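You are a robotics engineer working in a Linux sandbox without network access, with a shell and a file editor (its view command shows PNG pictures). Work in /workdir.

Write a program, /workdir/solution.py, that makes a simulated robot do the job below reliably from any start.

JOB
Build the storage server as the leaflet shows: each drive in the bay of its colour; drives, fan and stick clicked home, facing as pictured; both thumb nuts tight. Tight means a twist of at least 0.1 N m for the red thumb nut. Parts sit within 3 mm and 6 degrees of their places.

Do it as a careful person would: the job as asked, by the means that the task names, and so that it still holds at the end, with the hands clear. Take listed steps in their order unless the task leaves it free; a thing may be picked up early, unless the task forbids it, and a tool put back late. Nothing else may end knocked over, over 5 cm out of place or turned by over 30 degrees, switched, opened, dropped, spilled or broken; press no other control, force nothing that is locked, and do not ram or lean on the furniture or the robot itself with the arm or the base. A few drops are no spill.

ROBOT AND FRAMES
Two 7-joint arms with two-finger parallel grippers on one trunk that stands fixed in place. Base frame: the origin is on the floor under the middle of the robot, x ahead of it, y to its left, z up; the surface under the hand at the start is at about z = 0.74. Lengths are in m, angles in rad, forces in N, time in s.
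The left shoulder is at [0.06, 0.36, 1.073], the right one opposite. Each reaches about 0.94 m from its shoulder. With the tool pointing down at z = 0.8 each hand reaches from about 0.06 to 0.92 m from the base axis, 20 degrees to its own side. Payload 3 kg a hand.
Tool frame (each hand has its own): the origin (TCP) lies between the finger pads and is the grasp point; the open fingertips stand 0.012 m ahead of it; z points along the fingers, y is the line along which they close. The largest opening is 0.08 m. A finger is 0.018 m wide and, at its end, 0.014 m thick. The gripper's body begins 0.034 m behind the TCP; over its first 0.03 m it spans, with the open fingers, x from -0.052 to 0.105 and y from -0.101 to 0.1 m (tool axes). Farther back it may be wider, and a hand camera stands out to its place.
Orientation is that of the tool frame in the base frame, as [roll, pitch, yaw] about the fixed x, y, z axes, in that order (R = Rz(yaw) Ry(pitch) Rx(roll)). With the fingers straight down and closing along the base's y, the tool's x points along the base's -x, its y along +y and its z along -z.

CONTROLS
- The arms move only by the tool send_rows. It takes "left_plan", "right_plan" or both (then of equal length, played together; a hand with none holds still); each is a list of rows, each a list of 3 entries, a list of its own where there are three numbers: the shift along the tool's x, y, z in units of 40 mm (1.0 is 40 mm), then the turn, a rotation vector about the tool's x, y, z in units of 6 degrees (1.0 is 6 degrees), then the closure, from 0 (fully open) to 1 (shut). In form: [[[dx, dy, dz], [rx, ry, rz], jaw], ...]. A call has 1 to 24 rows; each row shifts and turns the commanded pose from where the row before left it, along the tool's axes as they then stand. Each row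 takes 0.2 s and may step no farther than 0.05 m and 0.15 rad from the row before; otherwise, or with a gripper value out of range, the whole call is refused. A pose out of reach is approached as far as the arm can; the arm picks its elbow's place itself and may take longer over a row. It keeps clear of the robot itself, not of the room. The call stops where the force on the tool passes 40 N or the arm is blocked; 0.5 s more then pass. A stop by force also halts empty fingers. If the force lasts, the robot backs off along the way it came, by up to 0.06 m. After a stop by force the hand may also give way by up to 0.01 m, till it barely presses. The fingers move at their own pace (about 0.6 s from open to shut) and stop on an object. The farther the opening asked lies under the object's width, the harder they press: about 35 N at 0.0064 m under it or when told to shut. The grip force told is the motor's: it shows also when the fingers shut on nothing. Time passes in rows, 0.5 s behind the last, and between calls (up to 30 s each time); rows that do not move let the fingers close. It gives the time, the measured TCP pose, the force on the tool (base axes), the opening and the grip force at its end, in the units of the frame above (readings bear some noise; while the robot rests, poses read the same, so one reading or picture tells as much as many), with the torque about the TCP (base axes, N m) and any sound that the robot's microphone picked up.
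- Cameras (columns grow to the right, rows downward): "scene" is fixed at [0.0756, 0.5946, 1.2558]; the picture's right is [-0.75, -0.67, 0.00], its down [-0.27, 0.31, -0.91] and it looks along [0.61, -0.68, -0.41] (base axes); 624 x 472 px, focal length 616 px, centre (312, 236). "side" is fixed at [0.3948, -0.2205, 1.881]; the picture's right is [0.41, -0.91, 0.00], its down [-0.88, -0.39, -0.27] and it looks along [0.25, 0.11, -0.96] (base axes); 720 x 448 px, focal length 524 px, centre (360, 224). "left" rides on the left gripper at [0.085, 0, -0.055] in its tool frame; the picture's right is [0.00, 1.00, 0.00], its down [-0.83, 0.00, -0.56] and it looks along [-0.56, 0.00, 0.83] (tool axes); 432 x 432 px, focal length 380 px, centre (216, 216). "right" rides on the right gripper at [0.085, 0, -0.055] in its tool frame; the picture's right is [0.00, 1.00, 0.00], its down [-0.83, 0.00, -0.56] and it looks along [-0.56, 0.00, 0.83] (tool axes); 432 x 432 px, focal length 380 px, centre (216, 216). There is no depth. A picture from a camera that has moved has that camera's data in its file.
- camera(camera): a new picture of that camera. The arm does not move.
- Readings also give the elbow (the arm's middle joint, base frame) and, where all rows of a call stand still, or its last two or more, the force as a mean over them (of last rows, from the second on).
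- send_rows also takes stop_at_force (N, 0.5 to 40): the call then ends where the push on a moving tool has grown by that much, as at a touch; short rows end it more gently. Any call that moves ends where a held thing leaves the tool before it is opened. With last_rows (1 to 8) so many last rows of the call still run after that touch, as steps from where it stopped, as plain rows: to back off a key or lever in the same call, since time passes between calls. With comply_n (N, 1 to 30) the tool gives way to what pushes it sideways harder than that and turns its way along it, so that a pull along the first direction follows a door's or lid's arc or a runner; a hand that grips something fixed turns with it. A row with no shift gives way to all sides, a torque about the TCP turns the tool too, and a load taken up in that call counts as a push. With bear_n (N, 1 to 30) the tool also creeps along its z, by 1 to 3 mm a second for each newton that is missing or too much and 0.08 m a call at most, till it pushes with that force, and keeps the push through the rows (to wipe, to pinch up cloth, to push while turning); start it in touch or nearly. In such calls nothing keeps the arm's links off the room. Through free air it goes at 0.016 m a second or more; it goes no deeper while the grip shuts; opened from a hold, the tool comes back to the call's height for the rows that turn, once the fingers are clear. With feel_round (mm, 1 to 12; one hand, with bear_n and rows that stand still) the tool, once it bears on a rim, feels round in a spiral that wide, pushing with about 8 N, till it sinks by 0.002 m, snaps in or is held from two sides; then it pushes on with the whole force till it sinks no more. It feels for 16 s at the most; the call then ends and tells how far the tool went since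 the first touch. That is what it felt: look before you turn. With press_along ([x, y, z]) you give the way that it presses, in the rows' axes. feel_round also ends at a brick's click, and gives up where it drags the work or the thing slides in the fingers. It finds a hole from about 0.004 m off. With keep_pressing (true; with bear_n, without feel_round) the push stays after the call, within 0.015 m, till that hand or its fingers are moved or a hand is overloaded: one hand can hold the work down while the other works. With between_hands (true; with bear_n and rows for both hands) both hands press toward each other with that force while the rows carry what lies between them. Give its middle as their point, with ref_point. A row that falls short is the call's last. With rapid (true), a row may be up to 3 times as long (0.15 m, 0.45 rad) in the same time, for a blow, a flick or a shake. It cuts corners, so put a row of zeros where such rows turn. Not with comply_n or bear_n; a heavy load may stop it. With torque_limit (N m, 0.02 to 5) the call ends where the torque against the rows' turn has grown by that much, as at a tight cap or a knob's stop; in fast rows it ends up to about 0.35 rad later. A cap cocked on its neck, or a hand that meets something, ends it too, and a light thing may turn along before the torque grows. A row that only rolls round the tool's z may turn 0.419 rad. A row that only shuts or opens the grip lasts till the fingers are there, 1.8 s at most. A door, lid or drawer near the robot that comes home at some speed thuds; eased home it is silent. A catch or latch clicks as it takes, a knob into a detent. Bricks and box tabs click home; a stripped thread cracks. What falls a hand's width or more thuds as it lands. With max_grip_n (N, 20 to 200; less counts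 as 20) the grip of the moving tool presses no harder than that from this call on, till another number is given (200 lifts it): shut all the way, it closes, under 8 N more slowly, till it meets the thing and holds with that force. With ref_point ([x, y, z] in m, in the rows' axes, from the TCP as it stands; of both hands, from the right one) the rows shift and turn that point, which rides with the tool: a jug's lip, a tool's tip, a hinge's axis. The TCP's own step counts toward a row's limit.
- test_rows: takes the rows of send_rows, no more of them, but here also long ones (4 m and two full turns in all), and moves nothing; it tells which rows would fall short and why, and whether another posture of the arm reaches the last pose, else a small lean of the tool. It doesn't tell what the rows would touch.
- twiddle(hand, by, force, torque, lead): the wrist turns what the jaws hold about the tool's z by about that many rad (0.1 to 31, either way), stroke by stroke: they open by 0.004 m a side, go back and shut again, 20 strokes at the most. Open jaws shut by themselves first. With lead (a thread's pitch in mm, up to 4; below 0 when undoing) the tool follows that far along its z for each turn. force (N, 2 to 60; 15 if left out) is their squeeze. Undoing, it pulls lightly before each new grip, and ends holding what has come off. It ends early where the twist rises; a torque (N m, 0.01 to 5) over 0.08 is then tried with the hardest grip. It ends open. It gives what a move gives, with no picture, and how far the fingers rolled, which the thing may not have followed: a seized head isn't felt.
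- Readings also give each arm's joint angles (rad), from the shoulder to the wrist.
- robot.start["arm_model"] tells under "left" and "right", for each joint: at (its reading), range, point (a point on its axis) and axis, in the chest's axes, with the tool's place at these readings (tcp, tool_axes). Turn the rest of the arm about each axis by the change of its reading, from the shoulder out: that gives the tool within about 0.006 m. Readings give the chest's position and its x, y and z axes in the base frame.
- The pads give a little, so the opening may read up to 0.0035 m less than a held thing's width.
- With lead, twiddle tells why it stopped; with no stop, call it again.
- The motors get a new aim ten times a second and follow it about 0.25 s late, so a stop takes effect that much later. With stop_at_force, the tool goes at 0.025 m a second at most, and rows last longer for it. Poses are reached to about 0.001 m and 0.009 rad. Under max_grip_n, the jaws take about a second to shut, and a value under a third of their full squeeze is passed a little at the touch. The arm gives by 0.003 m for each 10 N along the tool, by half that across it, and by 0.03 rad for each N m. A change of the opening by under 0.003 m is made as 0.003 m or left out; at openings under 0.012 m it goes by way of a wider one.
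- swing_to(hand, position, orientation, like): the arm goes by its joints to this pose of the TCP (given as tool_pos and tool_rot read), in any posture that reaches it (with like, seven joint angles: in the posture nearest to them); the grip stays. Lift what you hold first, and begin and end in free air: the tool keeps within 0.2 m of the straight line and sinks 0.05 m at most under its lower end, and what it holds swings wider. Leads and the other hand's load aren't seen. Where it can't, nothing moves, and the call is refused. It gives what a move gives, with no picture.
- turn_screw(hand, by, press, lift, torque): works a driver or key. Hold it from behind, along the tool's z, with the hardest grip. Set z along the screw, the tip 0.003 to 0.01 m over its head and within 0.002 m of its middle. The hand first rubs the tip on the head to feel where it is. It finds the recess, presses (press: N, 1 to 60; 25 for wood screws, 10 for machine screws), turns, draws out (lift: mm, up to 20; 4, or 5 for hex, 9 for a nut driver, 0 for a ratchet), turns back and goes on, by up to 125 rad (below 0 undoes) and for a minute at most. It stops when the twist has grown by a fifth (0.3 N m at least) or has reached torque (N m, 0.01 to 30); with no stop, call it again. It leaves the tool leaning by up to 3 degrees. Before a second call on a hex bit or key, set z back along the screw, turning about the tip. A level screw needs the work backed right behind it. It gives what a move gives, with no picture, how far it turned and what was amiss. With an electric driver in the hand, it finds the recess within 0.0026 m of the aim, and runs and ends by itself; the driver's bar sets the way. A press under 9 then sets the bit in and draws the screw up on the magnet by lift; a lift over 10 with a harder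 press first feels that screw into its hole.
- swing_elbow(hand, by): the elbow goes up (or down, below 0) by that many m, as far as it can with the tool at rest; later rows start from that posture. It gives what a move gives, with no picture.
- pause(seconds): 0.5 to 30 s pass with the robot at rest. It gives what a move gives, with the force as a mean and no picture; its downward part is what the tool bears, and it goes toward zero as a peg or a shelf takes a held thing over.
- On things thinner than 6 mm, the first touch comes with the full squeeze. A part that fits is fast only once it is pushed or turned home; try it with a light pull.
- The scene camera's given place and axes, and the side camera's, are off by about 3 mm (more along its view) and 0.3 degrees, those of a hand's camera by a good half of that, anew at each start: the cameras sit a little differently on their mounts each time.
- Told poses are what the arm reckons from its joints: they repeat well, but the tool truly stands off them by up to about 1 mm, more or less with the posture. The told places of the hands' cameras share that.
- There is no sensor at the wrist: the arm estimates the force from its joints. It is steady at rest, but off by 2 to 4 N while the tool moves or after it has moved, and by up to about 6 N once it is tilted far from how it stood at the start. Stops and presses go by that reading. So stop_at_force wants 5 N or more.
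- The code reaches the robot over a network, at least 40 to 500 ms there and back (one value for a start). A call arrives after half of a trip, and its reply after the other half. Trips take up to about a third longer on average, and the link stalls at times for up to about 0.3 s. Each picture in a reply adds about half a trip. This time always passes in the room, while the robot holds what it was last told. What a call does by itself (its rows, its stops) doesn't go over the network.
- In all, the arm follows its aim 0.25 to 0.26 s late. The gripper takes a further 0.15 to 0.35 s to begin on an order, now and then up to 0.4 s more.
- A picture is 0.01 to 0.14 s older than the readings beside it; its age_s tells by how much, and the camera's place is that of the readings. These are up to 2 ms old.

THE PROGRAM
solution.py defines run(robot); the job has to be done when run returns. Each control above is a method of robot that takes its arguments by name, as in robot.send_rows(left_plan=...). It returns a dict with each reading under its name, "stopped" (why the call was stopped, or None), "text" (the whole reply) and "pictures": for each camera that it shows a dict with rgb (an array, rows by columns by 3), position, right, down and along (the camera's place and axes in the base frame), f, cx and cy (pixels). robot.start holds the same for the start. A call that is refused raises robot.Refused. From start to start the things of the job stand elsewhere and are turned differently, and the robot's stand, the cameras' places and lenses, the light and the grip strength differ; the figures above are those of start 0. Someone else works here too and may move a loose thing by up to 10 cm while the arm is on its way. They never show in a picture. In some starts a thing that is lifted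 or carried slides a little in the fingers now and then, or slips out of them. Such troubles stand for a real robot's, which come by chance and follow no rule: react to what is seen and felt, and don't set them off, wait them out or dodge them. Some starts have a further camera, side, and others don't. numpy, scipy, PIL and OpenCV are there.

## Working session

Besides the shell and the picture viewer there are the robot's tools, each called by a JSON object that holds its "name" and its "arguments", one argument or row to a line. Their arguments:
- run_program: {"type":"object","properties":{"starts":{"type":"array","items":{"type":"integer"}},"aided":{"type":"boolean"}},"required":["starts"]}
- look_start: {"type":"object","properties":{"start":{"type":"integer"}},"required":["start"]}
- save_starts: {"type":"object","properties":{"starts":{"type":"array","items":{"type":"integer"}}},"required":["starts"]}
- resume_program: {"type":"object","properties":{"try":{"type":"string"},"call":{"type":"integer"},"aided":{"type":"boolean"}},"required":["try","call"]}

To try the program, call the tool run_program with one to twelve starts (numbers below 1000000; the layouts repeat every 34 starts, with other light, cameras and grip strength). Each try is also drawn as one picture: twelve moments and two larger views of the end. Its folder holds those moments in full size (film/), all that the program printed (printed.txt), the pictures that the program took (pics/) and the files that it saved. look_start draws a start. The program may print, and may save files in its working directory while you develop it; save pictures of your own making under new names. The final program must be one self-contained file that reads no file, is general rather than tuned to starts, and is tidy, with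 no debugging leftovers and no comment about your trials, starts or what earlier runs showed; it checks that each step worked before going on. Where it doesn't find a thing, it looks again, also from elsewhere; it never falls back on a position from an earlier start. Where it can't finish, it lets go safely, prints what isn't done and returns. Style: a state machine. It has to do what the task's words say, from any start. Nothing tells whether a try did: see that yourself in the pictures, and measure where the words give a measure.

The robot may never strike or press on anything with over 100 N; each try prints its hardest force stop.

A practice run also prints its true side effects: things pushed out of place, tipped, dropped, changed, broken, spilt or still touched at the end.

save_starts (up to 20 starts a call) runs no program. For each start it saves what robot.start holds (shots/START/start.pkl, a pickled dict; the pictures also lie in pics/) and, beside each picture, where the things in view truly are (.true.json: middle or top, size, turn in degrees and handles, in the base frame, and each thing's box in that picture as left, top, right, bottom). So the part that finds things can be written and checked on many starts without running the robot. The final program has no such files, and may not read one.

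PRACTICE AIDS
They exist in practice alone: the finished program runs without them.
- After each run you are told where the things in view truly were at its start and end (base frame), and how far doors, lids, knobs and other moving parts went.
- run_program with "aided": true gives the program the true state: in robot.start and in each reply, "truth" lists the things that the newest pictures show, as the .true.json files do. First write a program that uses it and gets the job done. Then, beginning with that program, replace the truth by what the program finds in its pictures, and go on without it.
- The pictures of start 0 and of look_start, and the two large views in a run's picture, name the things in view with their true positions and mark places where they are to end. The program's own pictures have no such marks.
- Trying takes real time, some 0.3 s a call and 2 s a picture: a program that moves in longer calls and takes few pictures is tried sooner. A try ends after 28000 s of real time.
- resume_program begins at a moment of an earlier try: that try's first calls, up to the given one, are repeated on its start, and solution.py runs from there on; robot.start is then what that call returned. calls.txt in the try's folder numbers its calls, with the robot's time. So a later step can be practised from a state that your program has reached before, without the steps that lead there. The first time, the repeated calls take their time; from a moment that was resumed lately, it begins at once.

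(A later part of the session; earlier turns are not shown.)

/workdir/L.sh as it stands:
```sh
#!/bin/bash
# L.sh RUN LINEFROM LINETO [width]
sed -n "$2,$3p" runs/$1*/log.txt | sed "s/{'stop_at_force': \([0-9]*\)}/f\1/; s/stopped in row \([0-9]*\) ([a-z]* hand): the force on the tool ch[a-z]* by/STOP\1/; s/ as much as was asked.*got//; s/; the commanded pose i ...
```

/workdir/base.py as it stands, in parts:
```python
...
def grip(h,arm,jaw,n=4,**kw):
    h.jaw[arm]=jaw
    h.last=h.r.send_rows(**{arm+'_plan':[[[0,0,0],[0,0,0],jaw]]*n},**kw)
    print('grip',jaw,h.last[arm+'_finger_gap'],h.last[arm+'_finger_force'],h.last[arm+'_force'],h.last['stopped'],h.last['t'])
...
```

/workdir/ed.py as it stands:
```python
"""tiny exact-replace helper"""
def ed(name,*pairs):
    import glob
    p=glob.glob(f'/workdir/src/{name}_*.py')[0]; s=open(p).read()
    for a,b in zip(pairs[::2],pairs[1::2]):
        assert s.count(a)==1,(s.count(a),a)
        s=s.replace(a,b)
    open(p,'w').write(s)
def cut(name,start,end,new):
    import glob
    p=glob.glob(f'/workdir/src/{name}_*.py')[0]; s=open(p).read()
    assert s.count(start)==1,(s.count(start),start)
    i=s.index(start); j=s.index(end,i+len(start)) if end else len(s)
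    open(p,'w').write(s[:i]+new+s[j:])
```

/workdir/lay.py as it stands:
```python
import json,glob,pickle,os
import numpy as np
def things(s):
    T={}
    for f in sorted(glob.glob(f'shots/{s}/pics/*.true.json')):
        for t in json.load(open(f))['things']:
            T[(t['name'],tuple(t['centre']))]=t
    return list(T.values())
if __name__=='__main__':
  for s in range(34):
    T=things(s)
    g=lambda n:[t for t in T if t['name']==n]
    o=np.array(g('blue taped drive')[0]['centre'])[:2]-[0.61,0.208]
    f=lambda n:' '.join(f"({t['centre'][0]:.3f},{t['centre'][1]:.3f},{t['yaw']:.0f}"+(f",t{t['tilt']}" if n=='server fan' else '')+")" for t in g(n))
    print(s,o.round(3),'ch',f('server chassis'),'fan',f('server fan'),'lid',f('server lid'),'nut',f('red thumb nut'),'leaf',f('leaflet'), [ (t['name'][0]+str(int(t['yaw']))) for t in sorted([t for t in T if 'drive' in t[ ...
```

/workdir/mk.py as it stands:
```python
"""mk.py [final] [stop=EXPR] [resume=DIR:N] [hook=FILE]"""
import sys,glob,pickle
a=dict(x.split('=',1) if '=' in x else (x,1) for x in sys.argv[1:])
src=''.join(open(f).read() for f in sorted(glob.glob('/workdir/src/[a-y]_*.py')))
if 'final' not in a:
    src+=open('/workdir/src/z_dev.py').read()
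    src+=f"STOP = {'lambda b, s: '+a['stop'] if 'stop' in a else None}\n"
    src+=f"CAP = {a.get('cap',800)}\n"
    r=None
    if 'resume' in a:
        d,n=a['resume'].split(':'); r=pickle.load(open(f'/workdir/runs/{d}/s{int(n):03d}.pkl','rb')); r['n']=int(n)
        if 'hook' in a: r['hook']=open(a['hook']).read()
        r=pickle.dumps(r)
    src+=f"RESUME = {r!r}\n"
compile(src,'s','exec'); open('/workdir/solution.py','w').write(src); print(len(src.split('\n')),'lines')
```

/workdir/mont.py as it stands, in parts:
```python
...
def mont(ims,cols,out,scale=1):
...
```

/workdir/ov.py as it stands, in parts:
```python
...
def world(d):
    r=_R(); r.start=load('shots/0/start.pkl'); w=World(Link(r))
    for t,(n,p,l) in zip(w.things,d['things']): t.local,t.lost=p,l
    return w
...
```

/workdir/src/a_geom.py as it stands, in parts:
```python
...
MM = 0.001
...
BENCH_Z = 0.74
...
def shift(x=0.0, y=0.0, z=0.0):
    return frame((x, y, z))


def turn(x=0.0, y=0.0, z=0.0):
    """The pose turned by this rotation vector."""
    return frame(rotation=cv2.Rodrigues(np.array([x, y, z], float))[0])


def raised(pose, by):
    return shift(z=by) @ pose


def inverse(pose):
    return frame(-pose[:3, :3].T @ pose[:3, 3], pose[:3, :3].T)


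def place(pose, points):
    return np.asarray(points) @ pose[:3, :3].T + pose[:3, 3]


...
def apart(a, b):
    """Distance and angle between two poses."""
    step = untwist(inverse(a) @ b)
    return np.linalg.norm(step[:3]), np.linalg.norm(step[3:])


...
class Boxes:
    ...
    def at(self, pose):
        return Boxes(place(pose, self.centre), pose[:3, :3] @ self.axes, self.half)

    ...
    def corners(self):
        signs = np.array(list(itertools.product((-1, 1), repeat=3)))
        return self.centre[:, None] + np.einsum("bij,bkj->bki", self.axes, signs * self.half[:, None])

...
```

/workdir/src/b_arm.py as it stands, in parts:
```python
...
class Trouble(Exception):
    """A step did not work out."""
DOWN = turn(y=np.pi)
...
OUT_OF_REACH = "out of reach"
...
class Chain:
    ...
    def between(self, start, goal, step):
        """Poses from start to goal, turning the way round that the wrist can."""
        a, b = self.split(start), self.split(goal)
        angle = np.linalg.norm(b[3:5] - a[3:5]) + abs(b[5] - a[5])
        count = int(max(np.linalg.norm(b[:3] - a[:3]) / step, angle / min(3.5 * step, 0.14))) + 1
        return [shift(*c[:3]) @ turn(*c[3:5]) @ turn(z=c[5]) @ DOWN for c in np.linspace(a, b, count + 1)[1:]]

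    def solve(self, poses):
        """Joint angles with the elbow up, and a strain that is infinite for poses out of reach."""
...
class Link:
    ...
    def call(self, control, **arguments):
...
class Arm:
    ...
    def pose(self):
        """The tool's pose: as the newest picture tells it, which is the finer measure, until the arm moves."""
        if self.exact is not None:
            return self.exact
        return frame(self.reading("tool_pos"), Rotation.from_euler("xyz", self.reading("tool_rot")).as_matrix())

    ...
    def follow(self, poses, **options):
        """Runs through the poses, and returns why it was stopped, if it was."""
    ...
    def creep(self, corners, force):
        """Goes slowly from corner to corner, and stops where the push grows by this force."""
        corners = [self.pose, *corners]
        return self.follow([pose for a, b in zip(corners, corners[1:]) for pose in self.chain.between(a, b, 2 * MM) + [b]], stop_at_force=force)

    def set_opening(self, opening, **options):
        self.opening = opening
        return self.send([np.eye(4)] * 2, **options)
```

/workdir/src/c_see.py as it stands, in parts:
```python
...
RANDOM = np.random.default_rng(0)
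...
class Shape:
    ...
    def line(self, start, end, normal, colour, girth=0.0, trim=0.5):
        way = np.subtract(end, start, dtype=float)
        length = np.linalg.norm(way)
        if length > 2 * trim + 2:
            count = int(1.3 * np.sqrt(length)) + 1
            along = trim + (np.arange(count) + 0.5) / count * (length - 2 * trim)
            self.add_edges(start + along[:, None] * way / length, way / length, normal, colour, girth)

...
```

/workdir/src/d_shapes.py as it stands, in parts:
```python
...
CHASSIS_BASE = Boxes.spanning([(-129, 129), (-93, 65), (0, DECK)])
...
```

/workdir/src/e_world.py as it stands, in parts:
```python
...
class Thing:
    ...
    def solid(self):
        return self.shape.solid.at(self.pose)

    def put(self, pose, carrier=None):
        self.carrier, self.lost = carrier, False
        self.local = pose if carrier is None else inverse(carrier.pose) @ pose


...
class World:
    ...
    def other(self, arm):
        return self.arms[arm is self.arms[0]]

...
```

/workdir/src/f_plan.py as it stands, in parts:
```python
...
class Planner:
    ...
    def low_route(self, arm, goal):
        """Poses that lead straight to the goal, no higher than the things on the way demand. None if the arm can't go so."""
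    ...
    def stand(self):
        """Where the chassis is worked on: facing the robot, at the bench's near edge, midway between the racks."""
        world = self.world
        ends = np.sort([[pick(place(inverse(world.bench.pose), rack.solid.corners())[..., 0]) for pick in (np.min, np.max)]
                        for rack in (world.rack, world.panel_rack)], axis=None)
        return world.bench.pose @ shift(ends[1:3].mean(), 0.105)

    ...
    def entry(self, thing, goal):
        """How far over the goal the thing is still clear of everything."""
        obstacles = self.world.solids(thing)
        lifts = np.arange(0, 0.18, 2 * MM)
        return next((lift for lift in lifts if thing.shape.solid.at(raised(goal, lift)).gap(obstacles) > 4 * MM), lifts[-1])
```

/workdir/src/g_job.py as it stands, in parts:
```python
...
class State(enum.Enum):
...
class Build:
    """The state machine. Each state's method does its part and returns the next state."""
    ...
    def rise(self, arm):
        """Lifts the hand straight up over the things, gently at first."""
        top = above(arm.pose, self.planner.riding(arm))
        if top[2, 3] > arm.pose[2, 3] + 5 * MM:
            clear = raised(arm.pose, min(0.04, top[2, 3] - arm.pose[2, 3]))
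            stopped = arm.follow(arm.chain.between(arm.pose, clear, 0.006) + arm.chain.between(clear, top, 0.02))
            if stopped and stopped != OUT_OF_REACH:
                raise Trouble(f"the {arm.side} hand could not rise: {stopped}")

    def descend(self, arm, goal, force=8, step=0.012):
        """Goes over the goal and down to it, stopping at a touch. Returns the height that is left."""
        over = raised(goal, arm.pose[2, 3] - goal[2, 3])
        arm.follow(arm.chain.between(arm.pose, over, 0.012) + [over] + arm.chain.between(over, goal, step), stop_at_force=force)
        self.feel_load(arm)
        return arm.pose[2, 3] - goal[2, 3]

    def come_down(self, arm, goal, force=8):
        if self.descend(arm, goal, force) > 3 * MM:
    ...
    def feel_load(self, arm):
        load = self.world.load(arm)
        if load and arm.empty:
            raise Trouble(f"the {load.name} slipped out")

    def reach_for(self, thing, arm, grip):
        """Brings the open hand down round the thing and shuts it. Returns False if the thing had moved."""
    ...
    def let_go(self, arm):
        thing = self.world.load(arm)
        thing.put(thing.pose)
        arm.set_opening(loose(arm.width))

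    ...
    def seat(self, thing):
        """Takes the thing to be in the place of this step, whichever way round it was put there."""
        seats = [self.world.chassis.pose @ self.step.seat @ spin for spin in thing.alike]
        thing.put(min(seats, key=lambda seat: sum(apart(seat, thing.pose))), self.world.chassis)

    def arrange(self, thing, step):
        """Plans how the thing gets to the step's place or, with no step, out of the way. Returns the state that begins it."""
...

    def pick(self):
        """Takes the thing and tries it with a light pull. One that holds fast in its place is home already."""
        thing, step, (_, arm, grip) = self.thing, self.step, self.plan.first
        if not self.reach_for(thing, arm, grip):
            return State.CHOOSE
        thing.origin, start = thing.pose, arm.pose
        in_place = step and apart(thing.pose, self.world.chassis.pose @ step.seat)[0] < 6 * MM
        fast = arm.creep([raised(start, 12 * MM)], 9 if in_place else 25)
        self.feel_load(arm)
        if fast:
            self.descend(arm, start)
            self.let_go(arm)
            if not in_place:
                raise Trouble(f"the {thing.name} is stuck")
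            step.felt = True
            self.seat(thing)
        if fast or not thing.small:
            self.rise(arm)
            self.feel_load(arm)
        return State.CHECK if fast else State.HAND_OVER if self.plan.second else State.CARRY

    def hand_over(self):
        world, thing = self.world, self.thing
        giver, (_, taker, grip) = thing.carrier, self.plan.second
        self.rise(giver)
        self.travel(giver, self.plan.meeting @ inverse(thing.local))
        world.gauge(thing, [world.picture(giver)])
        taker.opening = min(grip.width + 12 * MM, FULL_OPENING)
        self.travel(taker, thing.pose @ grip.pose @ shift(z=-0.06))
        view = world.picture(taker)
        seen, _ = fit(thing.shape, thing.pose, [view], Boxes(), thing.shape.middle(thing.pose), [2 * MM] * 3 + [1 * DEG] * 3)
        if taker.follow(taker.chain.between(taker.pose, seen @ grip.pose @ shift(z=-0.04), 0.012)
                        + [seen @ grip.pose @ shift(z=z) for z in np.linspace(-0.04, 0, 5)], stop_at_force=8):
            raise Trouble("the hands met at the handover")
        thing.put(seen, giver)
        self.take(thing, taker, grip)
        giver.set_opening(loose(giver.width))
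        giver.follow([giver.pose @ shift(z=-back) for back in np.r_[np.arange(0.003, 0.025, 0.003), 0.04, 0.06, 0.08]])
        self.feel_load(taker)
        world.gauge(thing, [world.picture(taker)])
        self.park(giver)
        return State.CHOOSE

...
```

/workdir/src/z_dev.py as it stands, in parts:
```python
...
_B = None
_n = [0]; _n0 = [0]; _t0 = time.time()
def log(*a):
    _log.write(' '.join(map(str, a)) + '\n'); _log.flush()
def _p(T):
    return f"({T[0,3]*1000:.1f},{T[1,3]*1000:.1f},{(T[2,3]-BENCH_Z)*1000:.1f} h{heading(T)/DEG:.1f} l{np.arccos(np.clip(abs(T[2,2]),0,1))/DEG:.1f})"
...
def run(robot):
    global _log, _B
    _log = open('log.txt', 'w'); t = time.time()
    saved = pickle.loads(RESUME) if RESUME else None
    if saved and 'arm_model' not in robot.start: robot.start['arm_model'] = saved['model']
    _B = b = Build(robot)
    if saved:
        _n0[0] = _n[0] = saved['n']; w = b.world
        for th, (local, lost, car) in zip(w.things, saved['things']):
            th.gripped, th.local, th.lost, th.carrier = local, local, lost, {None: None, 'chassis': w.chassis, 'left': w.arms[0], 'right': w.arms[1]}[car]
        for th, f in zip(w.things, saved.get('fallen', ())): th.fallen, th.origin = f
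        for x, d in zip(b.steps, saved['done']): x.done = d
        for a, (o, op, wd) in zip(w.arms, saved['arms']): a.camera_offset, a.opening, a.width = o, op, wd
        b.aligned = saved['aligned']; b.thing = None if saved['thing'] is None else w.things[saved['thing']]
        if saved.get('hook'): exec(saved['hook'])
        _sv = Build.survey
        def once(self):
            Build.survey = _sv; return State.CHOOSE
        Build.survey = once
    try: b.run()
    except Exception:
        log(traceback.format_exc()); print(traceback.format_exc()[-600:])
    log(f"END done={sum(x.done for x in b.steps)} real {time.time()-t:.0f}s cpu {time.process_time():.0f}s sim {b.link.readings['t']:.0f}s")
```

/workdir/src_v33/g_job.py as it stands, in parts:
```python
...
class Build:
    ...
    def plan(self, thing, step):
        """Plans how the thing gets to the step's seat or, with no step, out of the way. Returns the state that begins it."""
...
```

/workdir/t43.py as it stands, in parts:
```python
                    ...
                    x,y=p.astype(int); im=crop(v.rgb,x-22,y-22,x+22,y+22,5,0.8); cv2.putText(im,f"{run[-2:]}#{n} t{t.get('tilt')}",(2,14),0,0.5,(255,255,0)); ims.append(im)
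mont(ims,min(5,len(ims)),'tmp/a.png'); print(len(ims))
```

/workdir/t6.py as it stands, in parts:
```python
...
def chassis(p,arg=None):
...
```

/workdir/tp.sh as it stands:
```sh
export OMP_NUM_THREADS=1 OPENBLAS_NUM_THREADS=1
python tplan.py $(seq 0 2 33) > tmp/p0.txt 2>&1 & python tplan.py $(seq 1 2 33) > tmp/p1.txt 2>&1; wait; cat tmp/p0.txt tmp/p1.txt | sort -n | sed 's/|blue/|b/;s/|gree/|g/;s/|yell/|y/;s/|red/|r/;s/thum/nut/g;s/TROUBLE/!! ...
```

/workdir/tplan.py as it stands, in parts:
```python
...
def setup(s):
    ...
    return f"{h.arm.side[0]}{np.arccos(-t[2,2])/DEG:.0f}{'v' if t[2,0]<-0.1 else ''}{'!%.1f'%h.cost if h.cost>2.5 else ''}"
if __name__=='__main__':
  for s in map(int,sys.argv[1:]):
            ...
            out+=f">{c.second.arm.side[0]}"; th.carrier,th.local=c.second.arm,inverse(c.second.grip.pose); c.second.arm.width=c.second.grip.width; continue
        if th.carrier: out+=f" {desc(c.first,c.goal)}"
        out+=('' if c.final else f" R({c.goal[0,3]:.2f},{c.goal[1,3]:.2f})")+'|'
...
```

```bash
cd /workdir && python - <<'E'
from ed import *
cut('g','    def pick(self):','    def hand_over(self):','''    def pick(self):
        """Takes the thing and tries it with a light pull. One that holds fast in its place has clicked or is on its thread."""
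        thing, step, (_, arm, grip) = self.thing, self.step, self.plan.first
        if not self.reach_for(thing, arm, grip):
            return State.CHOOSE
        thing.origin, start = thing.pose, arm.pose
        in_place = step and step.fastening in (State.PRESS, State.SCREW) and apart(thing.pose, self.world.chassis.pose @ step.seat)[0] < 6 * MM
        fast = arm.creep([raised(start, 12 * MM)], 9 if in_place else 25)
        self.feel_load(arm)
        if not fast:
            return State.HAND_OVER if self.plan.second else State.CARRY
        self.descend(arm, start)
        if in_place and step.fastening is State.SCREW:
            return State.SCREW
        self.let_go(arm)
        self.rise(arm)
        if not in_place:
            raise Trouble(f"the {thing.name} is stuck")
        step.felt = True
        self.seat(thing)
        return State.CHECK

''')
ed('g','''            if stopped and stopped != OUT_OF_REACH:
                raise Trouble(f"the {arm.side} hand could not rise: {stopped}")
''','''            self.feel_load(arm)
            if stopped and stopped != OUT_OF_REACH:
                raise Trouble(f"the {arm.side} hand could not rise: {stopped}")
''')
s=open('tplan.py').read()
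s=s.replace('''        if th.carrier: out+=''','''        if th.small and th.carrier is None:
            a=c.first.arm; a.exact=raised(th.pose@c.first.grip.pose,0.012); th.carrier,th.local=a,inverse(c.first.grip.pose); w.link.readings[a.side+'_finger_gap']=0.0176
            keep={k:w.link.readings[w.other(a).side+k] for k in ('_tool_pos','_joint angles')}
            o=w.other(a); pk=shift(0.45,-0.5*o.chain.sign,BENCH_Z+0.38)@DOWN; o.exact=pk; w.link.readings[o.side+'_joint angles']=o.chain.solve([pk])[0][0]
            r=b.planner.low_route(a,raised(c.goal@c.first.grip.pose,b.planner.entry(th,c.goal)))
            if r:
                z=np.array([(p@th.local)[2,3]-BENCH_Z for p in r])*1000; dt=np.maximum(np.r_[0,np.linalg.norm(np.diff([p[:3,3] for p in r],axis=0),axis=1)]/0.025,0.2)
                out+=f" z{z.max():.0f} {dt[:np.argmax(z>45) if z.max()>45 else None].sum():.0f}/{dt.sum():.0f}s"
            else: out+=' HIGH'
            a.exact=o.exact=None; th.carrier=None; w.link.readings[a.side+'_finger_gap']=0.08
        if th.carrier: out+=''')
open('tplan.py','w').write(s)
E
bash tp.sh | sed 's/|b l[^|]*|g [^|]*|y [^|]*|r [^|]*//; s/ R([^)]*)/ R/g; s/|side [^|]*//g;s/|dust[^|]*//' | cut -c1-230
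```

```text
0: slide r0 80/80 |fan l0>r>l l15|lid r0|nut r0 HIGH|nut l0 z152 7/16s|boot l33 z157 5/28s| 11s
1: nut r15 z116 1/22s R|slide r0 70/70 |fan l30>r>l l0 R|fan l15|lid r0|nut r0 z152 10/20s|nut l0 z152 5/14s|boot l33 z157 5/28s| 15s
2: fan r0>l l0 R|nut l0 z106 0/21s R|slide r0 17/17 |nut r30 z14 17/17s R|fan l0|lid r0|nut r0 z152 1/11s|nut l0 z152 3/19s|boot l33 z157 5/28s| 17s
3: nut l0 z106 0/20s R|slide r0 12/12 |nut r45!3.0 HIGH R|fan l30!2.5>r>l l0|lid r0|nut r0 z152 0/10s|nut l0 z152 10/18s|boot l33 z157 5/28s| 15s
4: nut l0 z106 1/22s R|nut r0 z116 4/26s R|slide r0 70/70 |b r0|g r15|y r0|r r0|fan l30v!4.0>r>l l0 R|fan l15|lid r0|nut r0 z152 10/20s|nut l0 z152 10/18s|boot l33 z157 5/28s| 18s
5: nut l0 z106 0/21s R|slide r0 15/15 |drag nutb nut r32!7.7 [-0.02  0.03  0.  ]|nut r30!4.5 HIGH R|fan l30>r>l l0 R|fan l15|lid r30|nut r0 z152 10/20s|nut l0 z152 10/18s|boot l33 z157 5/28s| 18s
6: nut r0 z111 0/21s R|slide l0 12/12 |nut l15v z106 3/21s R|fan l0>r r0 R|fan r0|lid r0|nut r0 z152 11/20s|nut l0 z152 10/19s|boot l33 z157 5/28s| 14s
7: nut l0 z106 0/20s R|nut l0 z106 2/23s R|slide r0 68/68 |fan l0>r r0 R|fan r0|lid r0|nut l0 z167 10/29s|nut l0 z152 4/19s|boot l33 z157 5/28s| 18s
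8: nut r0 z106 2/16s R|nut r0 z116 0/22s R|slide l0 16/16 |fan l30v!3.2>r r0 R|fan r0|lid r0|nut r0 z152 0/12s|nut r0 z167 11/31s|boot l33 z157 5/28s| 17s
9: nut l0 z106 0/22s R|slide r0 11/11 |fan l0>r r0 R|fan r0|lid r0|nut r0 z152 6/14s|nut l0 z152 10/18s|boot l33 z157 5/28s| 13s
10: nut l0 z106 3/25s R|slide r0 20/20 |fan l15v>r>l l0|lid r0|nut r0 z167 2/21s|nut l0 z152 10/18s|boot l33 z157 5/28s| 14s
11: nut l30 z112 0/20s R|nut r0 z116 1/18s R|slide r0 18/18 |fan l0>r r0 R|fan r0|lid r0|nut r0 z152 3/13s|nut l0 z152 10/18s|boot l33 z157 5/28s| 17s
12: slide l0 40/40 |fan l0>r r0 R|fan r0|lid r0|nut r0 z152 0/10s|nut l15 z47 8/17s R|nut l0 z152 10/18s|boot l33 z157 5/28s| 21s
13: nut r0 z116 2/25s R|slide r0 21/21 |fan l0>r r0 R|fan r0|lid r15|nut l45 z51 7/15s R|nut r0 z152 11/20s|nut l0 z152 10/18s|boot l33 z157 5/28s| 25s
14: nut r0 z116 0/16s R|slide r0 17/17 |fan l15v>r>l l0|lid r0|nut r0 z152 3/13s|nut r0 HIGH|boot l33 z157 5/28s| 15s
15: fan r0>l l0 R|nut l0 z106 0/22s R|slide r0 46/46 |b r0|g l0|y l0|r l0|fan l0>r r0|lid r0|nut r15 z11 4/4s R|nut r0 z152 4/14s|nut l0 z152 11/19s|boot l33 z157 5/28s| 23s
16: slide r0 65/65 |fan l15|lid r0|nut r0 z152 4/15s|nut l45!3.2 z50 6/16s R|nut l0 z152 10/18s|boot l33 z157 5/28s| 17s
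17: nut r0 z91 0/26s R|slide r0 36/36 |b r0|g r15|y l30|r r0|fan l0>r r0 R|fan r0|lid r0|nut r30!2.7 z6 7/7s R|nut r0 z152 4/14s|nut r0 z167 11/31s|boot l33 z157 5/28s| 20s
18: fan r0>l l0 R|nut l0 z106 0/20s R|nut l0 z106 0/23s R|slide r0 20/20 |fan l15|lid r30|nut r30 z148 7/48s R|nut r0 z152 11/20s|nut l0 z152 3/19s|boot l33 z157 5/28s| 51s
19: nut r0 z116 0/23s R|nut r0 z91 0/20s R|slide r0 19/19 |fan l0>r r0 R|fan r0|lid r0|nut r0 z152 11/20s|nut r0 z167 12/31s|boot l33 z157 5/28s| 15s
20: nut r0 z116 0/19s R|slide r0 11/11 |b r0|g l0|y l0|r l0|fan l0>r r0 R|fan r0|lid r15!5.2|nut r0 z152 4/14s|nut l0 z152 3/15s|boot l33 z157 5/28s| 14s
21: nut l0 z106 3/25s R|slide r0 15/15 |nut r30!5.0 HIGH R|drag fan l22!2.9 [0.02 0.03 0.  ]|fan l30v!3.8>r>l l15|lid r0|nut r0 z152 11/20s|nut l0 z152 10/18s|boot l33 z157 5/28s| 15s
22: fan r0>l>r r15 R|nut r0 z116 1/25s R|slide r0 16/16 |fan r15|lid r0|nut r45!3.5 z25 22/22s R|nut r0 z152 6/16s|nut r0 z167 10/31s|boot l33 z157 5/28s| 22s
23: nut l0 z106 1/21s R|nut r0 z66 1/13s R|slide r30 21/21 |fan l0>r r0 R|fan r0|lid r38!5.5|nut r0 z152 4/14s|nut l0 z152 10/18s|boot l33 z157 5/28s| 16s
24: slide r0 17/17 |fan l0>r r0 R|fan r0|lid r15|nut r0 z152 6/16s|nut l0 z152 3/14s|boot l33 z157 5/28s| 9s
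25: fan r0>l l0 R|nut l0 z106 0/21s R|nut r0 z116 0/22s R|slide r15 8/23 |slide r0 16/16 |fan l15|lid r0!3.5|nut r0 z152 11/20s|nut l0 z152 10/19s|boot l33 z157 5/28s| 17s
26: slide r0 14/14 |nut l15v!3.1 z106 4/24s R|nut l15!2.9 z56 7/17s R|fan l0>r r0 R|fan r0|lid r0|nut l0 z167 10/29s|nut l0 z152 4/20s|boot l33 z157 5/28s| 16s
27: fan r0>l l0 R|nut r0 z116 2/25s R|slide r0 16/16 |nut r15v z6 7/7s R|fan l0|lid r0|nut r0 z152 0/11s|nut r0 z167 10/31s|boot l33 z157 5/28s| 15s
28: fan l15v>r>l l0 R|nut l15 z111 2/21s R|slide r15 65/65 |nut r15 z31 15/15s R|fan l0|lid r0|nut r0 z152 1/11s|nut l0 z152 3/19s|boot l33 z157 5/28s| 20s
29: nut r0 z111 0/21s R|slide r0 38/38 |fan l15v>r>l l0|lid r15|nut r0 HIGH|nut r0 z167 12/31s|boot l33 z157 5/28s| 15s
30: nut l15 z106 4/25s R|nut r0 z111 3/25s R|slide r15 22/22 |fan l0>r r0 R|fan r0|lid r0!3.8|nut r0 z152 11/20s|nut l0 z152 10/18s|boot l33 z157 5/28s| 19s
31: nut r0 z86 2/22s R|slide r0 12/12 |nut r30 z17 21/21s R|fan l0>r r0 R|fan r0|lid r38!3.4|nut r0 z152 3/14s|nut r0 z167 11/31s|boot l33 z157 5/28s| 15s
32: nut r0 z96 1/22s R|slide r0 14/14 |fan l0>r r0 R|fan r0|lid r15|nut r0 z152 1/11s|nut r0 z167 11/31s|boot l33 z157 5/28s| 15s
33: nut r0 z116 0/23s R|nut l0 z106 3/25s R|slide r0 27/27 |b r0|g l0|y l0|r l0|fan l0>r r0 R|fan r0|lid r0|nut r0 z152 10/20s|nut l0 z152 10/18s|boot l33 z157 5/28s| 17s
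```

```bash
cd /workdir && python - <<'E'
s=open('mk.py').read()
s=s.replace("""        if 'hook' in a: r['hook']=open(a['hook']).read()
""","")
s=s.replace("""compile(src""","""    if 'hook' in a: src+=open(a['hook']).read()
compile(src""")
open('mk.py','w').write(s)
s=open('src/z_dev.py').read()
s=s.replace("        if saved.get('hook'): exec(saved['hook'])\n","")
open('src/z_dev.py','w').write(s)
E
cat > h3.py <<'E'

def tr(name):
    return [(np.round(np.array(t['centre'])*1000-[0,0,740]).astype(int).tolist(),t['yaw'],t.get('tilt')) for t in _B.link.truth if name in t['name']]
_H=itertools.cycle([0.012,0.05,0.1,0.15]); _drop=[None]; _gone=[]; _count=[0]
def _choose(self):
    w=self.world
    log('CHOOSE', tr('nut'))
    if any(map(w.load,w.arms)): return self.arrange(self.thing,None)
    nuts=sorted([n for n in w.nuts if n not in _gone],key=lambda n:(not n.fallen,n.pose[0,3]))
    if not nuts: return State.DONE
    nut=nuts[0]
    if self.effort>45:
        log('GIVEUP'); _gone.append(nut); nut.put(shift(3,3,0)); self.effort=0; return State.CHOOSE
    if nut.lost: return State.SURVEY
    if any(t.lost for t in w.things): return State.SURVEY
    _drop[0]=None
    if nut.pose[2,2]>0.9:
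        if _count[0]>=5: return State.DONE
        _drop[0]=0
    r=self.arrange(nut,None)
    if r is State.PICK: c=self.plan; log(f"   plan {c.first.arm.side} from{_p(nut.pose)} up{nut.pose[2,2]:.2f} tool{_p(nut.pose@c.first.grip.pose)} goal{_p(c.goal)} up{c.goal[2,2]:.2f} tool{_p(c.goal@c.first.grip.pose)}")
    return r
_sd=Build.set_down
def _set_down(self):
    if _drop[0] is None: return _sd(self)
    h=next(_H); _count[0]+=1; self.effort=0
    arm=self.thing.carrier; a=RANDOM.uniform(0,6.28)+_n[0]
    g=raised(self.tool,h)@turn(x=0.3*np.cos(a),y=0.3*np.sin(a))
    arm.follow(arm.chain.between(arm.pose,raised(self.tool,h),0.02)+arm.chain.between(raised(self.tool,h),g,0.02))
    log('DROP',h,_p(self.thing.pose))
    arm.set_opening(0.024); self.link.call('pause',seconds=2); arm.follow([raised(arm.pose,0.03)]); arm.set_opening(0.009)
    raise Trouble('dropped')
Build.choose=_choose; Build.set_down=_set_down
E
python mk.py hook=h3.py cap=420
```

```text
2056 lines
```

{"name": "run_program", "arguments": {
  "starts": [0,12,16,24,26,9],
  "aided": true
}}

```text
start 0: the program ran to its end; ended at 373 s after 111 calls; force stops 0; side effects: none; picture: runs/034_start0/film.png
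truly, at the start (base frame, m): server chassis middle [0.834, -0.164, 0.812], turned 95.0 degrees; dust filter middle [0.775, 0.145, 0.792], turned -90.0 degrees; clear side panel middle [0.636, -0.42, 0.795], turned -90.0 degrees; clear side panel middle [0.684, -0.42, 0.795], turned -90.0 degrees; server lid middle [0.815, -0.464, 0.754], turned 74.0 degrees; red taped drive middle [0.66, 0.111, 0.794], turned -90.0 degrees; yellow taped drive middle [0.66, 0.205, 0.794], turned -90.0 degrees; green taped drive middle [0.66, 0.064, 0.794], turned -90.0 degrees; blue taped drive middle [0.66, 0.158, 0.794], turned -90.0 degrees; server fan middle [0.704, 0.298, 0.752], turned -61.0 degrees; red thumb nut middle [0.596, 0.226, 0.747], turned -63.0 degrees; red thumb nut middle [0.576, -0.333, 0.747], turned 96.0 degrees; purple boot stick middle [0.76, 0.205, 0.765], turned -90.0 degrees
truly, at the end (base frame, m): 
SET_DOWN: dropped
SET_DOWN: dropped
CHOOSE: no way to take the thumb nut
CHOOSE: no way to take the thumb nut
CHOOSE: no way to take the thumb nut
CHOOSE: no way to take the thumb nut
CHOOSE: no way to take the thumb nut
SET_DOWN: dropped
CHOOSE: no way to take the thumb nut
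CHOOSE: no way to take the thumb nut
CHOOSE: no way to take the thumb nut
CHOOSE: no way to take the thumb nut
CHOOSE: no way to take the thumb nut

start 12: the program ran to its end; ended at 123 s after 47 calls; force stops 0; side effects: none; picture: runs/034_start12/film.png
truly, at the start (base frame, m): server chassis middle [0.717, -0.003, 0.812], turned 20.0 degrees; dust filter middle [0.725, 0.245, 0.792], turned -90.0 degrees; clear side panel middle [0.586, -0.32, 0.795], turned -90.0 degrees; clear side panel middle [0.634, -0.32, 0.795], turned -90.0 degrees; server lid middle [0.758, -0.386, 0.754], turned 86.0 degrees; red taped drive middle [0.61, 0.211, 0.794], turned -90.0 degrees; yellow taped drive middle [0.61, 0.305, 0.794], turned -90.0 degrees; green taped drive middle [0.61, 0.164, 0.794], turned -90.0 degrees; blue taped drive middle [0.61, 0.258, 0.794], turned -90.0 degrees; server fan middle [0.581, 0.381, 0.755], turned 90.0 degrees; red thumb nut middle [0.545, -0.264, 0.747], turned 103.0 degrees; red thumb nut middle [0.846, 0.209, 0.747], turned 89.0 degrees; purple boot stick middle [0.71, 0.305, 0.765], turned -90.0 degrees
truly, at the end (base frame, m): server chassis middle [0.717, -0.003, 0.812], turned 20.0 degrees; dust filter middle [0.725, 0.245, 0.792], turned -90.0 degrees; clear side panel middle [0.586, -0.32, 0.795], turned -90.0 degrees; clear side panel middle [0.634, -0.32, 0.795], turned -90.0 degrees; server lid middle [0.758, -0.386, 0.754], turned 86.0 degrees; red taped drive middle [0.61, 0.211, 0.794], turned -90.0 degrees; yellow taped drive middle [0.61, 0.305, 0.794], turned -90.0 degrees; green taped drive middle [0.61, 0.164, 0.794], turned -90.0 degrees; blue taped drive middle [0.61, 0.258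, 0.794], turned -90.0 degrees; server fan middle [0.581, 0.381, 0.755], turned 90.0 degrees; red thumb nut middle [0.535, -0.423, 0.749], turned -132.0 degrees; red thumb nut middle [0.846, 0.209, 0.747], turned 89.0 degrees; purple boot stick middle [0.71, 0.305, 0.765], turned -90.0 degrees
CARRY: the right hand did not arrive: out of reach
CARRY: the right hand did not arrive: out of reach
CARRY: the right hand did not arrive: out of reach
CARRY: the right hand did not arrive: out of reach
CARRY: the right hand did not arrive: out of reach
CARRY: the right hand did not arrive: out of reach
CARRY: the right hand did not arrive: out of reach
CARRY: the right hand did not arrive: out of reach
CARRY: the right hand did not arrive: out of reach
CARRY: the right hand did not arrive: out of reach
CARRY: the right hand did not arrive: out of reach
CARRY: the right hand did not arrive: out of reach
CARRY: the right hand did not arrive: out of reach
CARRY: the right hand did not arrive: out of reach
CARRY: the right hand did not arrive: out of reach
CARRY: the right hand did not arrive: out of reach
CARRY: the right hand did not arrive: out of reach
CARRY: the right hand did not arrive: out of reach
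CARRY: the right hand did not arrive: out of reach
CARRY: the right hand did not arrive: out of reach
Not done: blue drive, green drive, yellow drive, red drive, fan, dust filter, side panel, side panel, lid, thumb nut, thumb nut, boot stick

start 16: the program ran to its end; ended at 264 s after 92 calls; force stops 0; side effects: wnas nut1 is still touched; picture: runs/034_start16/film.png
truly, at the start (base frame, m): server chassis middle [0.79, -0.085, 0.812], turned 59.0 degrees; dust filter middle [0.775, 0.195, 0.792], turned -90.0 degrees; clear side panel middle [0.636, -0.37, 0.795], turned -90.0 degrees; clear side panel middle [0.684, -0.37, 0.795], turned -90.0 degrees; server lid middle [0.796, -0.449, 0.754], turned 84.0 degrees; red taped drive middle [0.66, 0.161, 0.794], turned -90.0 degrees; yellow taped drive middle [0.66, 0.255, 0.794], turned -90.0 degrees; green taped drive middle [0.66, 0.114, 0.794], turned -90.0 degrees; blue taped drive middle [0.66, 0.208, 0.794], turned -90.0 degrees; server fan middle [0.775, 0.13, 0.784], turned -90.0 degrees; red thumb nut middle [0.877, 0.122, 0.747], turned 161.0 degrees; red thumb nut middle [0.598, -0.416, 0.747], turned 121.0 degrees; purple boot stick middle [0.76, 0.255, 0.765], turned -90.0 degrees
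truly, at the end (base frame, m): server chassis middle [0.79, -0.085, 0.812], turned 59.0 degrees; dust filter middle [0.775, 0.195, 0.792], turned -90.0 degrees; clear side panel middle [0.636, -0.37, 0.795], turned -90.0 degrees; clear side panel middle [0.684, -0.37, 0.795], turned -90.0 degrees; server lid middle [0.796, -0.449, 0.754], turned 84.0 degrees; red taped drive middle [0.66, 0.161, 0.794], turned -90.0 degrees; yellow taped drive middle [0.66, 0.255, 0.794], turned -90.0 degrees; green taped drive middle [0.66, 0.114, 0.794], turned -90.0 degrees; blue taped drive middle [0.66, 0.208, 0.794], turned -90.0 degrees; server fan middle [0.775, 0.13, 0.784], turned -90.0 degrees; red thumb nut middle [0.877, 0.122, 0.747], turned 161.0 degrees; red thumb nut middle [0.091, -0.024, 0.147], turned -131.0 degrees; purple boot stick middle [0.76, 0.255, 0.765], turned -90.0 degrees
SET_DOWN: dropped
SET_DOWN: dropped
CHOOSE: no way to take the thumb nut
CHOOSE: no way to take the thumb nut
CHOOSE: no way to take the thumb nut
CHOOSE: no way to take the thumb nut
CHOOSE: no way to take the thumb nut
CHOOSE: no way to take the thumb nut
CHOOSE: no way to take the thumb nut
CHOOSE: no way to take the thumb nut
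CHOOSE: no way to take the thumb nut
CHOOSE: no way to take the thumb nut
CHOOSE: no way to take the thumb nut
CHOOSE: no way to take the thumb nut
CHOOSE: no way to take the thumb nut

start 24: the program ran to its end; ended at 441 s after 133 calls; force stops 0; side effects: wnas nut0 on the floor; picture: runs/034_start24/film.png
truly, at the start (base frame, m): server chassis middle [0.725, -0.037, 0.812], turned -97.0 degrees; dust filter middle [0.725, 0.245, 0.792], turned -90.0 degrees; clear side panel middle [0.586, -0.32, 0.795], turned -90.0 degrees; clear side panel middle [0.634, -0.32, 0.795], turned -90.0 degrees; server lid middle [0.867, -0.388, 0.754], turned -17.0 degrees; red taped drive middle [0.61, 0.211, 0.794], turned -90.0 degrees; yellow taped drive middle [0.61, 0.305, 0.794], turned -90.0 degrees; green taped drive middle [0.61, 0.164, 0.794], turned -90.0 degrees; blue taped drive middle [0.61, 0.258, 0.794], turned -90.0 degrees; server fan middle [0.8, 0.288, 0.755], turned 0.0 degrees; red thumb nut middle [0.822, 0.149, 0.747], turned 25.0 degrees; red thumb nut middle [0.546, -0.408, 0.747], turned 57.0 degrees; purple boot stick middle [0.71, 0.305, 0.765], turned -90.0 degrees; leaflet middle [0.974, -0.036, 0.873], turned -95.0 degrees
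truly, at the end (base frame, m): 
SET_DOWN: dropped
SET_DOWN: dropped
CHOOSE: no way to take the thumb nut
CHOOSE: no way to take the thumb nut
CHOOSE: no way to take the thumb nut
CHOOSE: no way to take the thumb nut
CHOOSE: no way to take the thumb nut
SET_DOWN: dropped
CHOOSE: no way to take the thumb nut
CHOOSE: no way to take the thumb nut
CHOOSE: no way to take the thumb nut
CHOOSE: no way to take the thumb nut
CHOOSE: no way to take the thumb nut

start 26: the program ran to its end; ended at 402 s after 122 calls; force stops 0; side effects: none; picture: runs/034_start26/film.png
truly, at the start (base frame, m): server chassis middle [0.702, -0.036, 0.812], turned -93.0 degrees; dust filter middle [0.725, 0.245, 0.792], turned -90.0 degrees; clear side panel middle [0.586, -0.32, 0.795], turned -90.0 degrees; clear side panel middle [0.634, -0.32, 0.795], turned -90.0 degrees; server lid middle [0.8, -0.345, 0.754], turned 87.0 degrees; red taped drive middle [0.61, 0.211, 0.794], turned -90.0 degrees; yellow taped drive middle [0.61, 0.305, 0.794], turned -90.0 degrees; green taped drive middle [0.61, 0.164, 0.794], turned -90.0 degrees; blue taped drive middle [0.61, 0.258, 0.794], turned -90.0 degrees; server fan middle [0.686, 0.384, 0.755], turned 90.0 degrees; red thumb nut middle [0.853, 0.108, 0.747], turned -140.0 degrees; red thumb nut middle [0.843, 0.065, 0.747], turned 117.0 degrees; purple boot stick middle [0.71, 0.305, 0.765], turned -90.0 degrees; leaflet middle [1.005, -0.067, 0.873], turned -87.0 degrees
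truly, at the end (base frame, m): server chassis middle [0.702, -0.036, 0.812], turned -93.0 degrees; dust filter middle [0.725, 0.245, 0.792], turned -90.0 degrees; clear side panel middle [0.586, -0.32, 0.795], turned -90.0 degrees; clear side panel middle [0.634, -0.32, 0.795], turned -90.0 degrees; server lid middle [0.8, -0.345, 0.754], turned 87.0 degrees; red taped drive middle [0.61, 0.211, 0.794], turned -90.0 degrees; yellow taped drive middle [0.61, 0.305, 0.794], turned -90.0 degrees; green taped drive middle [0.61, 0.164, 0.794], turned -90.0 degrees; blue taped drive middle [0.61, 0.258, 0.794], turned -90.0 degrees; server fan middle [0.686, 0.384, 0.755], turned 90.0 degrees; red thumb nut middle [0.557, -0.053, 0.749], turned -120.0 degrees; red thumb nut middle [0.861, 0.1, 0.747], turned 168.0 degrees; purple boot stick middle [0.71, 0.305, 0.765], turned -90.0 degrees; leaflet middle [1.005, -0.067, 0.873], turned -87.0 degrees
truly, parts that move: shipping carton right flap turns from 0 (shut) to 200 (open) degrees: 150 at the start, 150 to 150 on the way, 150 at the end
CHOOSE: no way to take the thumb nut
CHOOSE: no way to take the thumb nut
CHOOSE: no way to take the thumb nut
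CHOOSE: no way to take the thumb nut
CHOOSE: no way to take the thumb nut
CHOOSE: no way to take the thumb nut
CHOOSE: no way to take the thumb nut
SET_DOWN: dropped
SET_DOWN: dropped
CHOOSE: no way to take the thumb nut
CHOOSE: no way to take the thumb nut
CHOOSE: no way to take the thumb nut
CHOOSE: no way to take the thumb nut

start 9: the program ran to its end; ended at 1102 s after 358 calls; force stops 0; side effects: wnas nut1 on the floor; picture: runs/034_start9/film.png
truly, at the start (base frame, m): server chassis middle [0.723, -0.067, 0.812], turned -85.0 degrees; dust filter middle [0.775, 0.195, 0.792], turned -90.0 degrees; clear side panel middle [0.636, -0.37, 0.795], turned -90.0 degrees; clear side panel middle [0.684, -0.37, 0.795], turned -90.0 degrees; server lid middle [0.837, -0.424, 0.754], turned -101.0 degrees; red taped drive middle [0.66, 0.161, 0.794], turned -90.0 degrees; yellow taped drive middle [0.66, 0.255, 0.794], turned -90.0 degrees; green taped drive middle [0.66, 0.114, 0.794], turned -90.0 degrees; blue taped drive middle [0.66, 0.208, 0.794], turned -90.0 degrees; server fan middle [0.844, 0.324, 0.755], turned 48.0 degrees; red thumb nut middle [0.593, 0.005, 0.747], turned -170.0 degrees; red thumb nut middle [0.573, -0.397, 0.747], turned 11.0 degrees; purple boot stick middle [0.76, 0.255, 0.765], turned -90.0 degrees
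truly, at the end (base frame, m): server chassis middle [0.723, -0.067, 0.812], turned -85.0 degrees; dust filter middle [0.775, 0.195, 0.792], turned -90.0 degrees; clear side panel middle [0.636, -0.37, 0.795], turned -90.0 degrees; clear side panel middle [0.684, -0.37, 0.795], turned -90.0 degrees; server lid middle [0.837, -0.424, 0.754], turned -101.0 degrees; red taped drive middle [0.66, 0.161, 0.794], turned -90.0 degrees; yellow taped drive middle [0.66, 0.255, 0.794], turned -90.0 degrees; green taped drive middle [0.66, 0.114, 0.794], turned -90.0 degrees; blue taped drive middle [0.66, 0.208, 0.794], turned -90.0 degrees; server fan middle [0.844, 0.324, 0.755], turned 48.0 degrees; red thumb nut middle [0.156, -0.064, 0.055], turned -149.0 degrees; red thumb nut middle [0.72, 0.556, 0.007], turned -47.0 degrees; purple boot stick middle [0.76, 0.255, 0.765], turned -90.0 degrees
SET_DOWN: dropped
SET_DOWN: dropped
SET_DOWN: dropped
SURVEY: not found: thumb nut
SURVEY: not found: thumb nut
SURVEY: not found: thumb nut
SURVEY: not found: thumb nut
SURVEY: not found: thumb nut
SURVEY: not found: thumb nut
SURVEY: not found: thumb nut
SURVEY: not found: thumb nut
SURVEY: not found: thumb nut
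SURVEY: not found: thumb nut
SURVEY: not found: thumb nut
```

```bash
cd /workdir && for s in 0 16 24 26 9; do echo == $s; grep -E "^DROP|^CHOOSE \[|locate thumb nut.*\[.*,.*\]|GIVEUP|   plan" runs/034_start$s/log.txt | uniq | awk '/^DROP/{p=4} p>0{print; p--}' | sed 's/  */ /g; s/ d\[.*//' | cut -c1-200; done; ./L.sh 034_start12 38 62
```

```text
== 0
DROP 0.012 (666.6,-235.7,12.2 h1.2 l17.1)
CHOOSE [([596, 226, 7], -63.0, 0), ([670, -239, 7], -172.0, 0)]
 locate thumb nut True [0.02, 0.86, 0.56, 0.72, 0.4, 0.0, 0.34] (669.1,-239.8,0.0 h1.2 l0.0)
CHOOSE [([596, 226, 7], -63.0, 0), ([670, -239, 7], -172.0, 0)]
DROP 0.05 (661.8,-170.1,50.5 h1.2 l17.0)
CHOOSE []
 locate thumb nut True [0.03, 0.82, 0.64, 0.82, 0.46, 0.0, 0.33] (610.3,-133.2,0.0 h1.3 l0.0)
CHOOSE []
DROP 0.1 (606.6,-37.4,100.3 h-1.0 l17.0)
CHOOSE []
 locate thumb nut True [0.04, 0.85, 0.64, 0.84, 0.44, 0.0, 0.22] (610.2,-133.4,0.0 h-0.9 l0.0)
CHOOSE []
== 16
DROP 0.012 (597.2,-180.2,12.5 h171.2 l13.9)
CHOOSE [([877, 122, 7], 161.0, 0), ([592, -179, 7], 22.0, 0)]
 locate thumb nut True [0.04, 0.77, 0.59, 0.68, 0.0, 0.0, 0.0] (590.2,-178.2,0.0 h170.7 l0.0)
CHOOSE [([877, 122, 7], 161.0, 0), ([592, -179, 7], 22.0, 0)]
DROP 0.05 (599.9,-105.5,50.5 h91.2 l16.9)
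CHOOSE [([877, 122, 7], 161.0, 0), ([91, -23, -593], -131.0, 0)]
 locate thumb nut True [0.01, 0.76, 0.3, 0.15, 0.0, 0.0, 0.0] (876.9,119.4,0.0 h91.2 l0.0) d 2.3s
CHOOSE [([877, 122, 7], 161.0, 0), ([91, -23, -593], -131.0, 0)]
== 24
DROP 0.012 (712.2,-486.5,12.6 h3.3 l17.0)
CHOOSE [([822, 149, 7], 25.0, 0), ([709, -485, 7], 150.0, 0)]
 locate thumb nut True [0.03, 0.85, 0.43, 0.73, 0.48, 0.0, 0.43] (708.6,-483.9,0.0 h3.3 l0.0)
CHOOSE [([822, 149, 7], 25.0, 0), ([709, -485, 7], 150.0, 0)]
DROP 0.05 (710.6,-489.7,50.0 h0.7 l17.6)
CHOOSE []
 locate thumb nut True [0.01, 0.84, 0.61, 0.82, 0.41, 0.0, 0.37] (675.9,-451.5,0.0 h0.8 l0.0)
CHOOSE []
DROP 0.1 (712.5,413.5,100.0 h87.8 l16.8)
CHOOSE []
 locate thumb nut True [0.02, 0.85, 0.44, 0.84, 0.5, 0.0, 0.21] (675.3,-454.7,0.0 h87.7 l0.0) d 1.4s
CHOOSE []
== 26
DROP 0.012 (558.6,67.4,12.7 h-8.6 l14.7)
CHOOSE [([562, 68, 7], -61.0, 0), ([843, 65, 7], 117.0, 0)]
 locate thumb nut True [0.01, 0.83, 0.7, 0.71, 0.0, 0.0, 0.0] (563.3,68.4,0.5 h-8.6 l2.5)
CHOOSE [([562, 68, 7], -61.0, 0), ([843, 65, 7], 117.0, 0)]
DROP 0.05 (554.0,3.1,51.0 h-89.2 l17.0)
CHOOSE [([548, -51, 7], 129.0, 180), ([843, 65, 7], 117.0, 0)]
 locate thumb nut True [0.02, 0.83, 0.66, 0.84, 0.0, 0.0, 0.09] (550.0,-51.5,14.0 h71.1 l5.5)
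CHOOSE [([548, -51, 7], 129.0, 180), ([843, 65, 7], 117.0, 0)]
== 9
DROP 0.012 (680.2,-561.6,12.0 h0.3 l17.3)
CHOOSE [([593, 5, 7], -170.0, 0), ([676, -563, 7], 101.0, 0)]
 locate thumb nut True [0.03, 0.85, 0.69, 0.71, 0.0, 0.0, 0.0] (675.3,-562.8,0.0 h0.3 l0.0)
CHOOSE [([593, 5, 7], -170.0, 0), ([676, -563, 7], 101.0, 0)]
DROP 0.05 (685.3,-567.1,50.1 h0.4 l16.8)
CHOOSE [([593, 5, 7], -170.0, 0), ([720, 556, -733], -47.0, 180)]
 locate thumb nut False [0.01, 0.0, 0.17, 0.57, 0.0, 0.0, 0.0] (685.1,-566.2,80.6 h0.5 l17.1)
 locate thumb nut True [0.01, 0.0, 0.44, 0.67, 0.28, 0.0, 0.0] (593.5,3.6,15.1 h64.9 l9.9) d 1.7s
DROP 0.1 (602.8,-159.8,99.9 h-91.0 l17.5)
CHOOSE [([156, -64, -685], -149.0, 90), ([720, 556, -733], -47.0, 180)]
 locate thumb nut False [0.03, 0.18, 0.22, 0.17, 0.0, 0.0, 0.0] (602.8,-160.2,129.7 h-91.0 l17.5)
 locate thumb nut False [0.03, 0.17, 0.23, 0.17, 0.31, 0.0, 0.23] (602.8,-160.2,129.7 h-91.0 l17.5)
 locate thumb nut True [0.75] (544.5,-264.3,0.0 h-90.0 l0.0) d[0.3 -0.3 -0. ][0. 0. 0.]
 #16 t63 r 14 f10 p[538.5 -260.4 55.3] F[-1.1 -0.7 0.5] gap22.1/0 
 locate thumb nut True [0.67] (544.5,-264.5,0.0 h-90.0 l0.0) d[0.2 -0.1 -0. ][-0. 0. 0.]
 #18 t66 r 6 f10 p[537.3 -260.3 15.3] F[-0.6 -1.7 0.2] gap22.1/0 
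 #19 t68 r 2 p[537.1 -260.3 15.3] F[-0.7 -1.8 0.3] gap17.0/19 
 #20 t70 r 8 f25 p[536.6 -260.5 26.8] F[-1.3 -2.5 0. ] gap17.0/18 
CARRY thumb nut
 #21 t73 r 14 p[537.3 -260.2 190.4] F[1. -1.1 -0.7] gap17.0/19 
 #22 t79 r 24 p[543.9 -371. 191.2] F[-1.3 0.1 0.3] gap17.0/19 
 #23 t82 r 24 p[545.2 -425.9 189.3] F[-1.4 -2.8 1.7] gap17.0/19 right hand out of reach, approached as far as the arm can: row 13 (row 13: joint 6, 7 at its end (1 is at 
TROUBLE the right hand did not arrive: out of reach
RECOVER thumb nut
 #24 t83 r 3 p[543.5 -425. 197.9] F[-1.6 -2.1 -1.3] gap17.0/18 
CHOOSE [([549, -421, 188], -93.0, 70), ([846, 209, 7], 89.0, 0)]
CARRY thumb nut
 #25 t84 r 19 p[543.6 -425. 197.9] F[-1.7 -2.1 -1.3] gap17.0/19 right hand out of reach, approached as far as the arm can: row 1 (row 1: joint 6, 7 at its end (1 is at th
TROUBLE the right hand did not arrive: out of reach
RECOVER thumb nut
CHOOSE [([549, -421, 188], -93.0, 70), ([846, 209, 7], 89.0, 0)]
CARRY thumb nut
 #26 t85 r 19 p[543.5 -424.9 199.2] F[-0.5 -2.8 -1.4] gap17.0/18 right hand out of reach, approached as far as the arm can: row 2 (row 2: joint 6, 7 at its end (1 is at t
TROUBLE the right hand did not arrive: out of reach
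RECOVER thumb nut
```

```bash
cd /workdir && cat > t44.py <<'E'
from tplan import *
def draw(w,extra=(),lines=(),S=0.33):
    im=np.full((int(520*S),int(1060*S),3),235,np.uint8)
    B=inverse(w.bench.pose)
    def px(p): q=place(B,p); return np.int32(np.c_[(q[...,0].ravel()*1000+530)*S,(500-q[...,1].ravel()*1000)*S])
    cv2.line(im,(0,int(500*S)),(9999,int(500*S)),(0,0,0))
    for th in w.things[1:]:
        for c in sorted(th.solid.corners(),key=lambda c:c[:,2].max()):
            h=c[:,2].max()-BENCH_Z
            if th is w.leaflet: c=c[np.argsort(c[:,2])[:6]]
            col=(0,0,255) if th in w.nuts else (60,60,60) if th is w.fan else tuple([int(max(215-h*1300,40))]*2+[int(max(215-h*1300,40))-30])
            cv2.fillConvexPoly(im,cv2.convexHull(px(c)),col)
    for c in extra: cv2.polylines(im,[cv2.convexHull(px(c))],True,(0,160,0))
    for l,z in lines:
        p=px(l)
        for a,b,h in zip(p,p[1:],z): cv2.line(im,tuple(map(int,a)),tuple(map(int,b)),(255,0,0) if h<25 else (0,140,255) if h<60 else (255,0,255),2)
    return im
if __name__=='__main__':
    ims=[]
    for s in range(34):
        b=setup(s); im=draw(b.world,CHASSIS_BASE.at(b.planner.stand()).corners(),S=0.27); cv2.putText(im,str(s),(2,14),0,0.5,(0,0,0)); ims.append(im)
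    mont(ims,5,'tmp/a.png')
E
python t44.py
```

```text
(no output)
```

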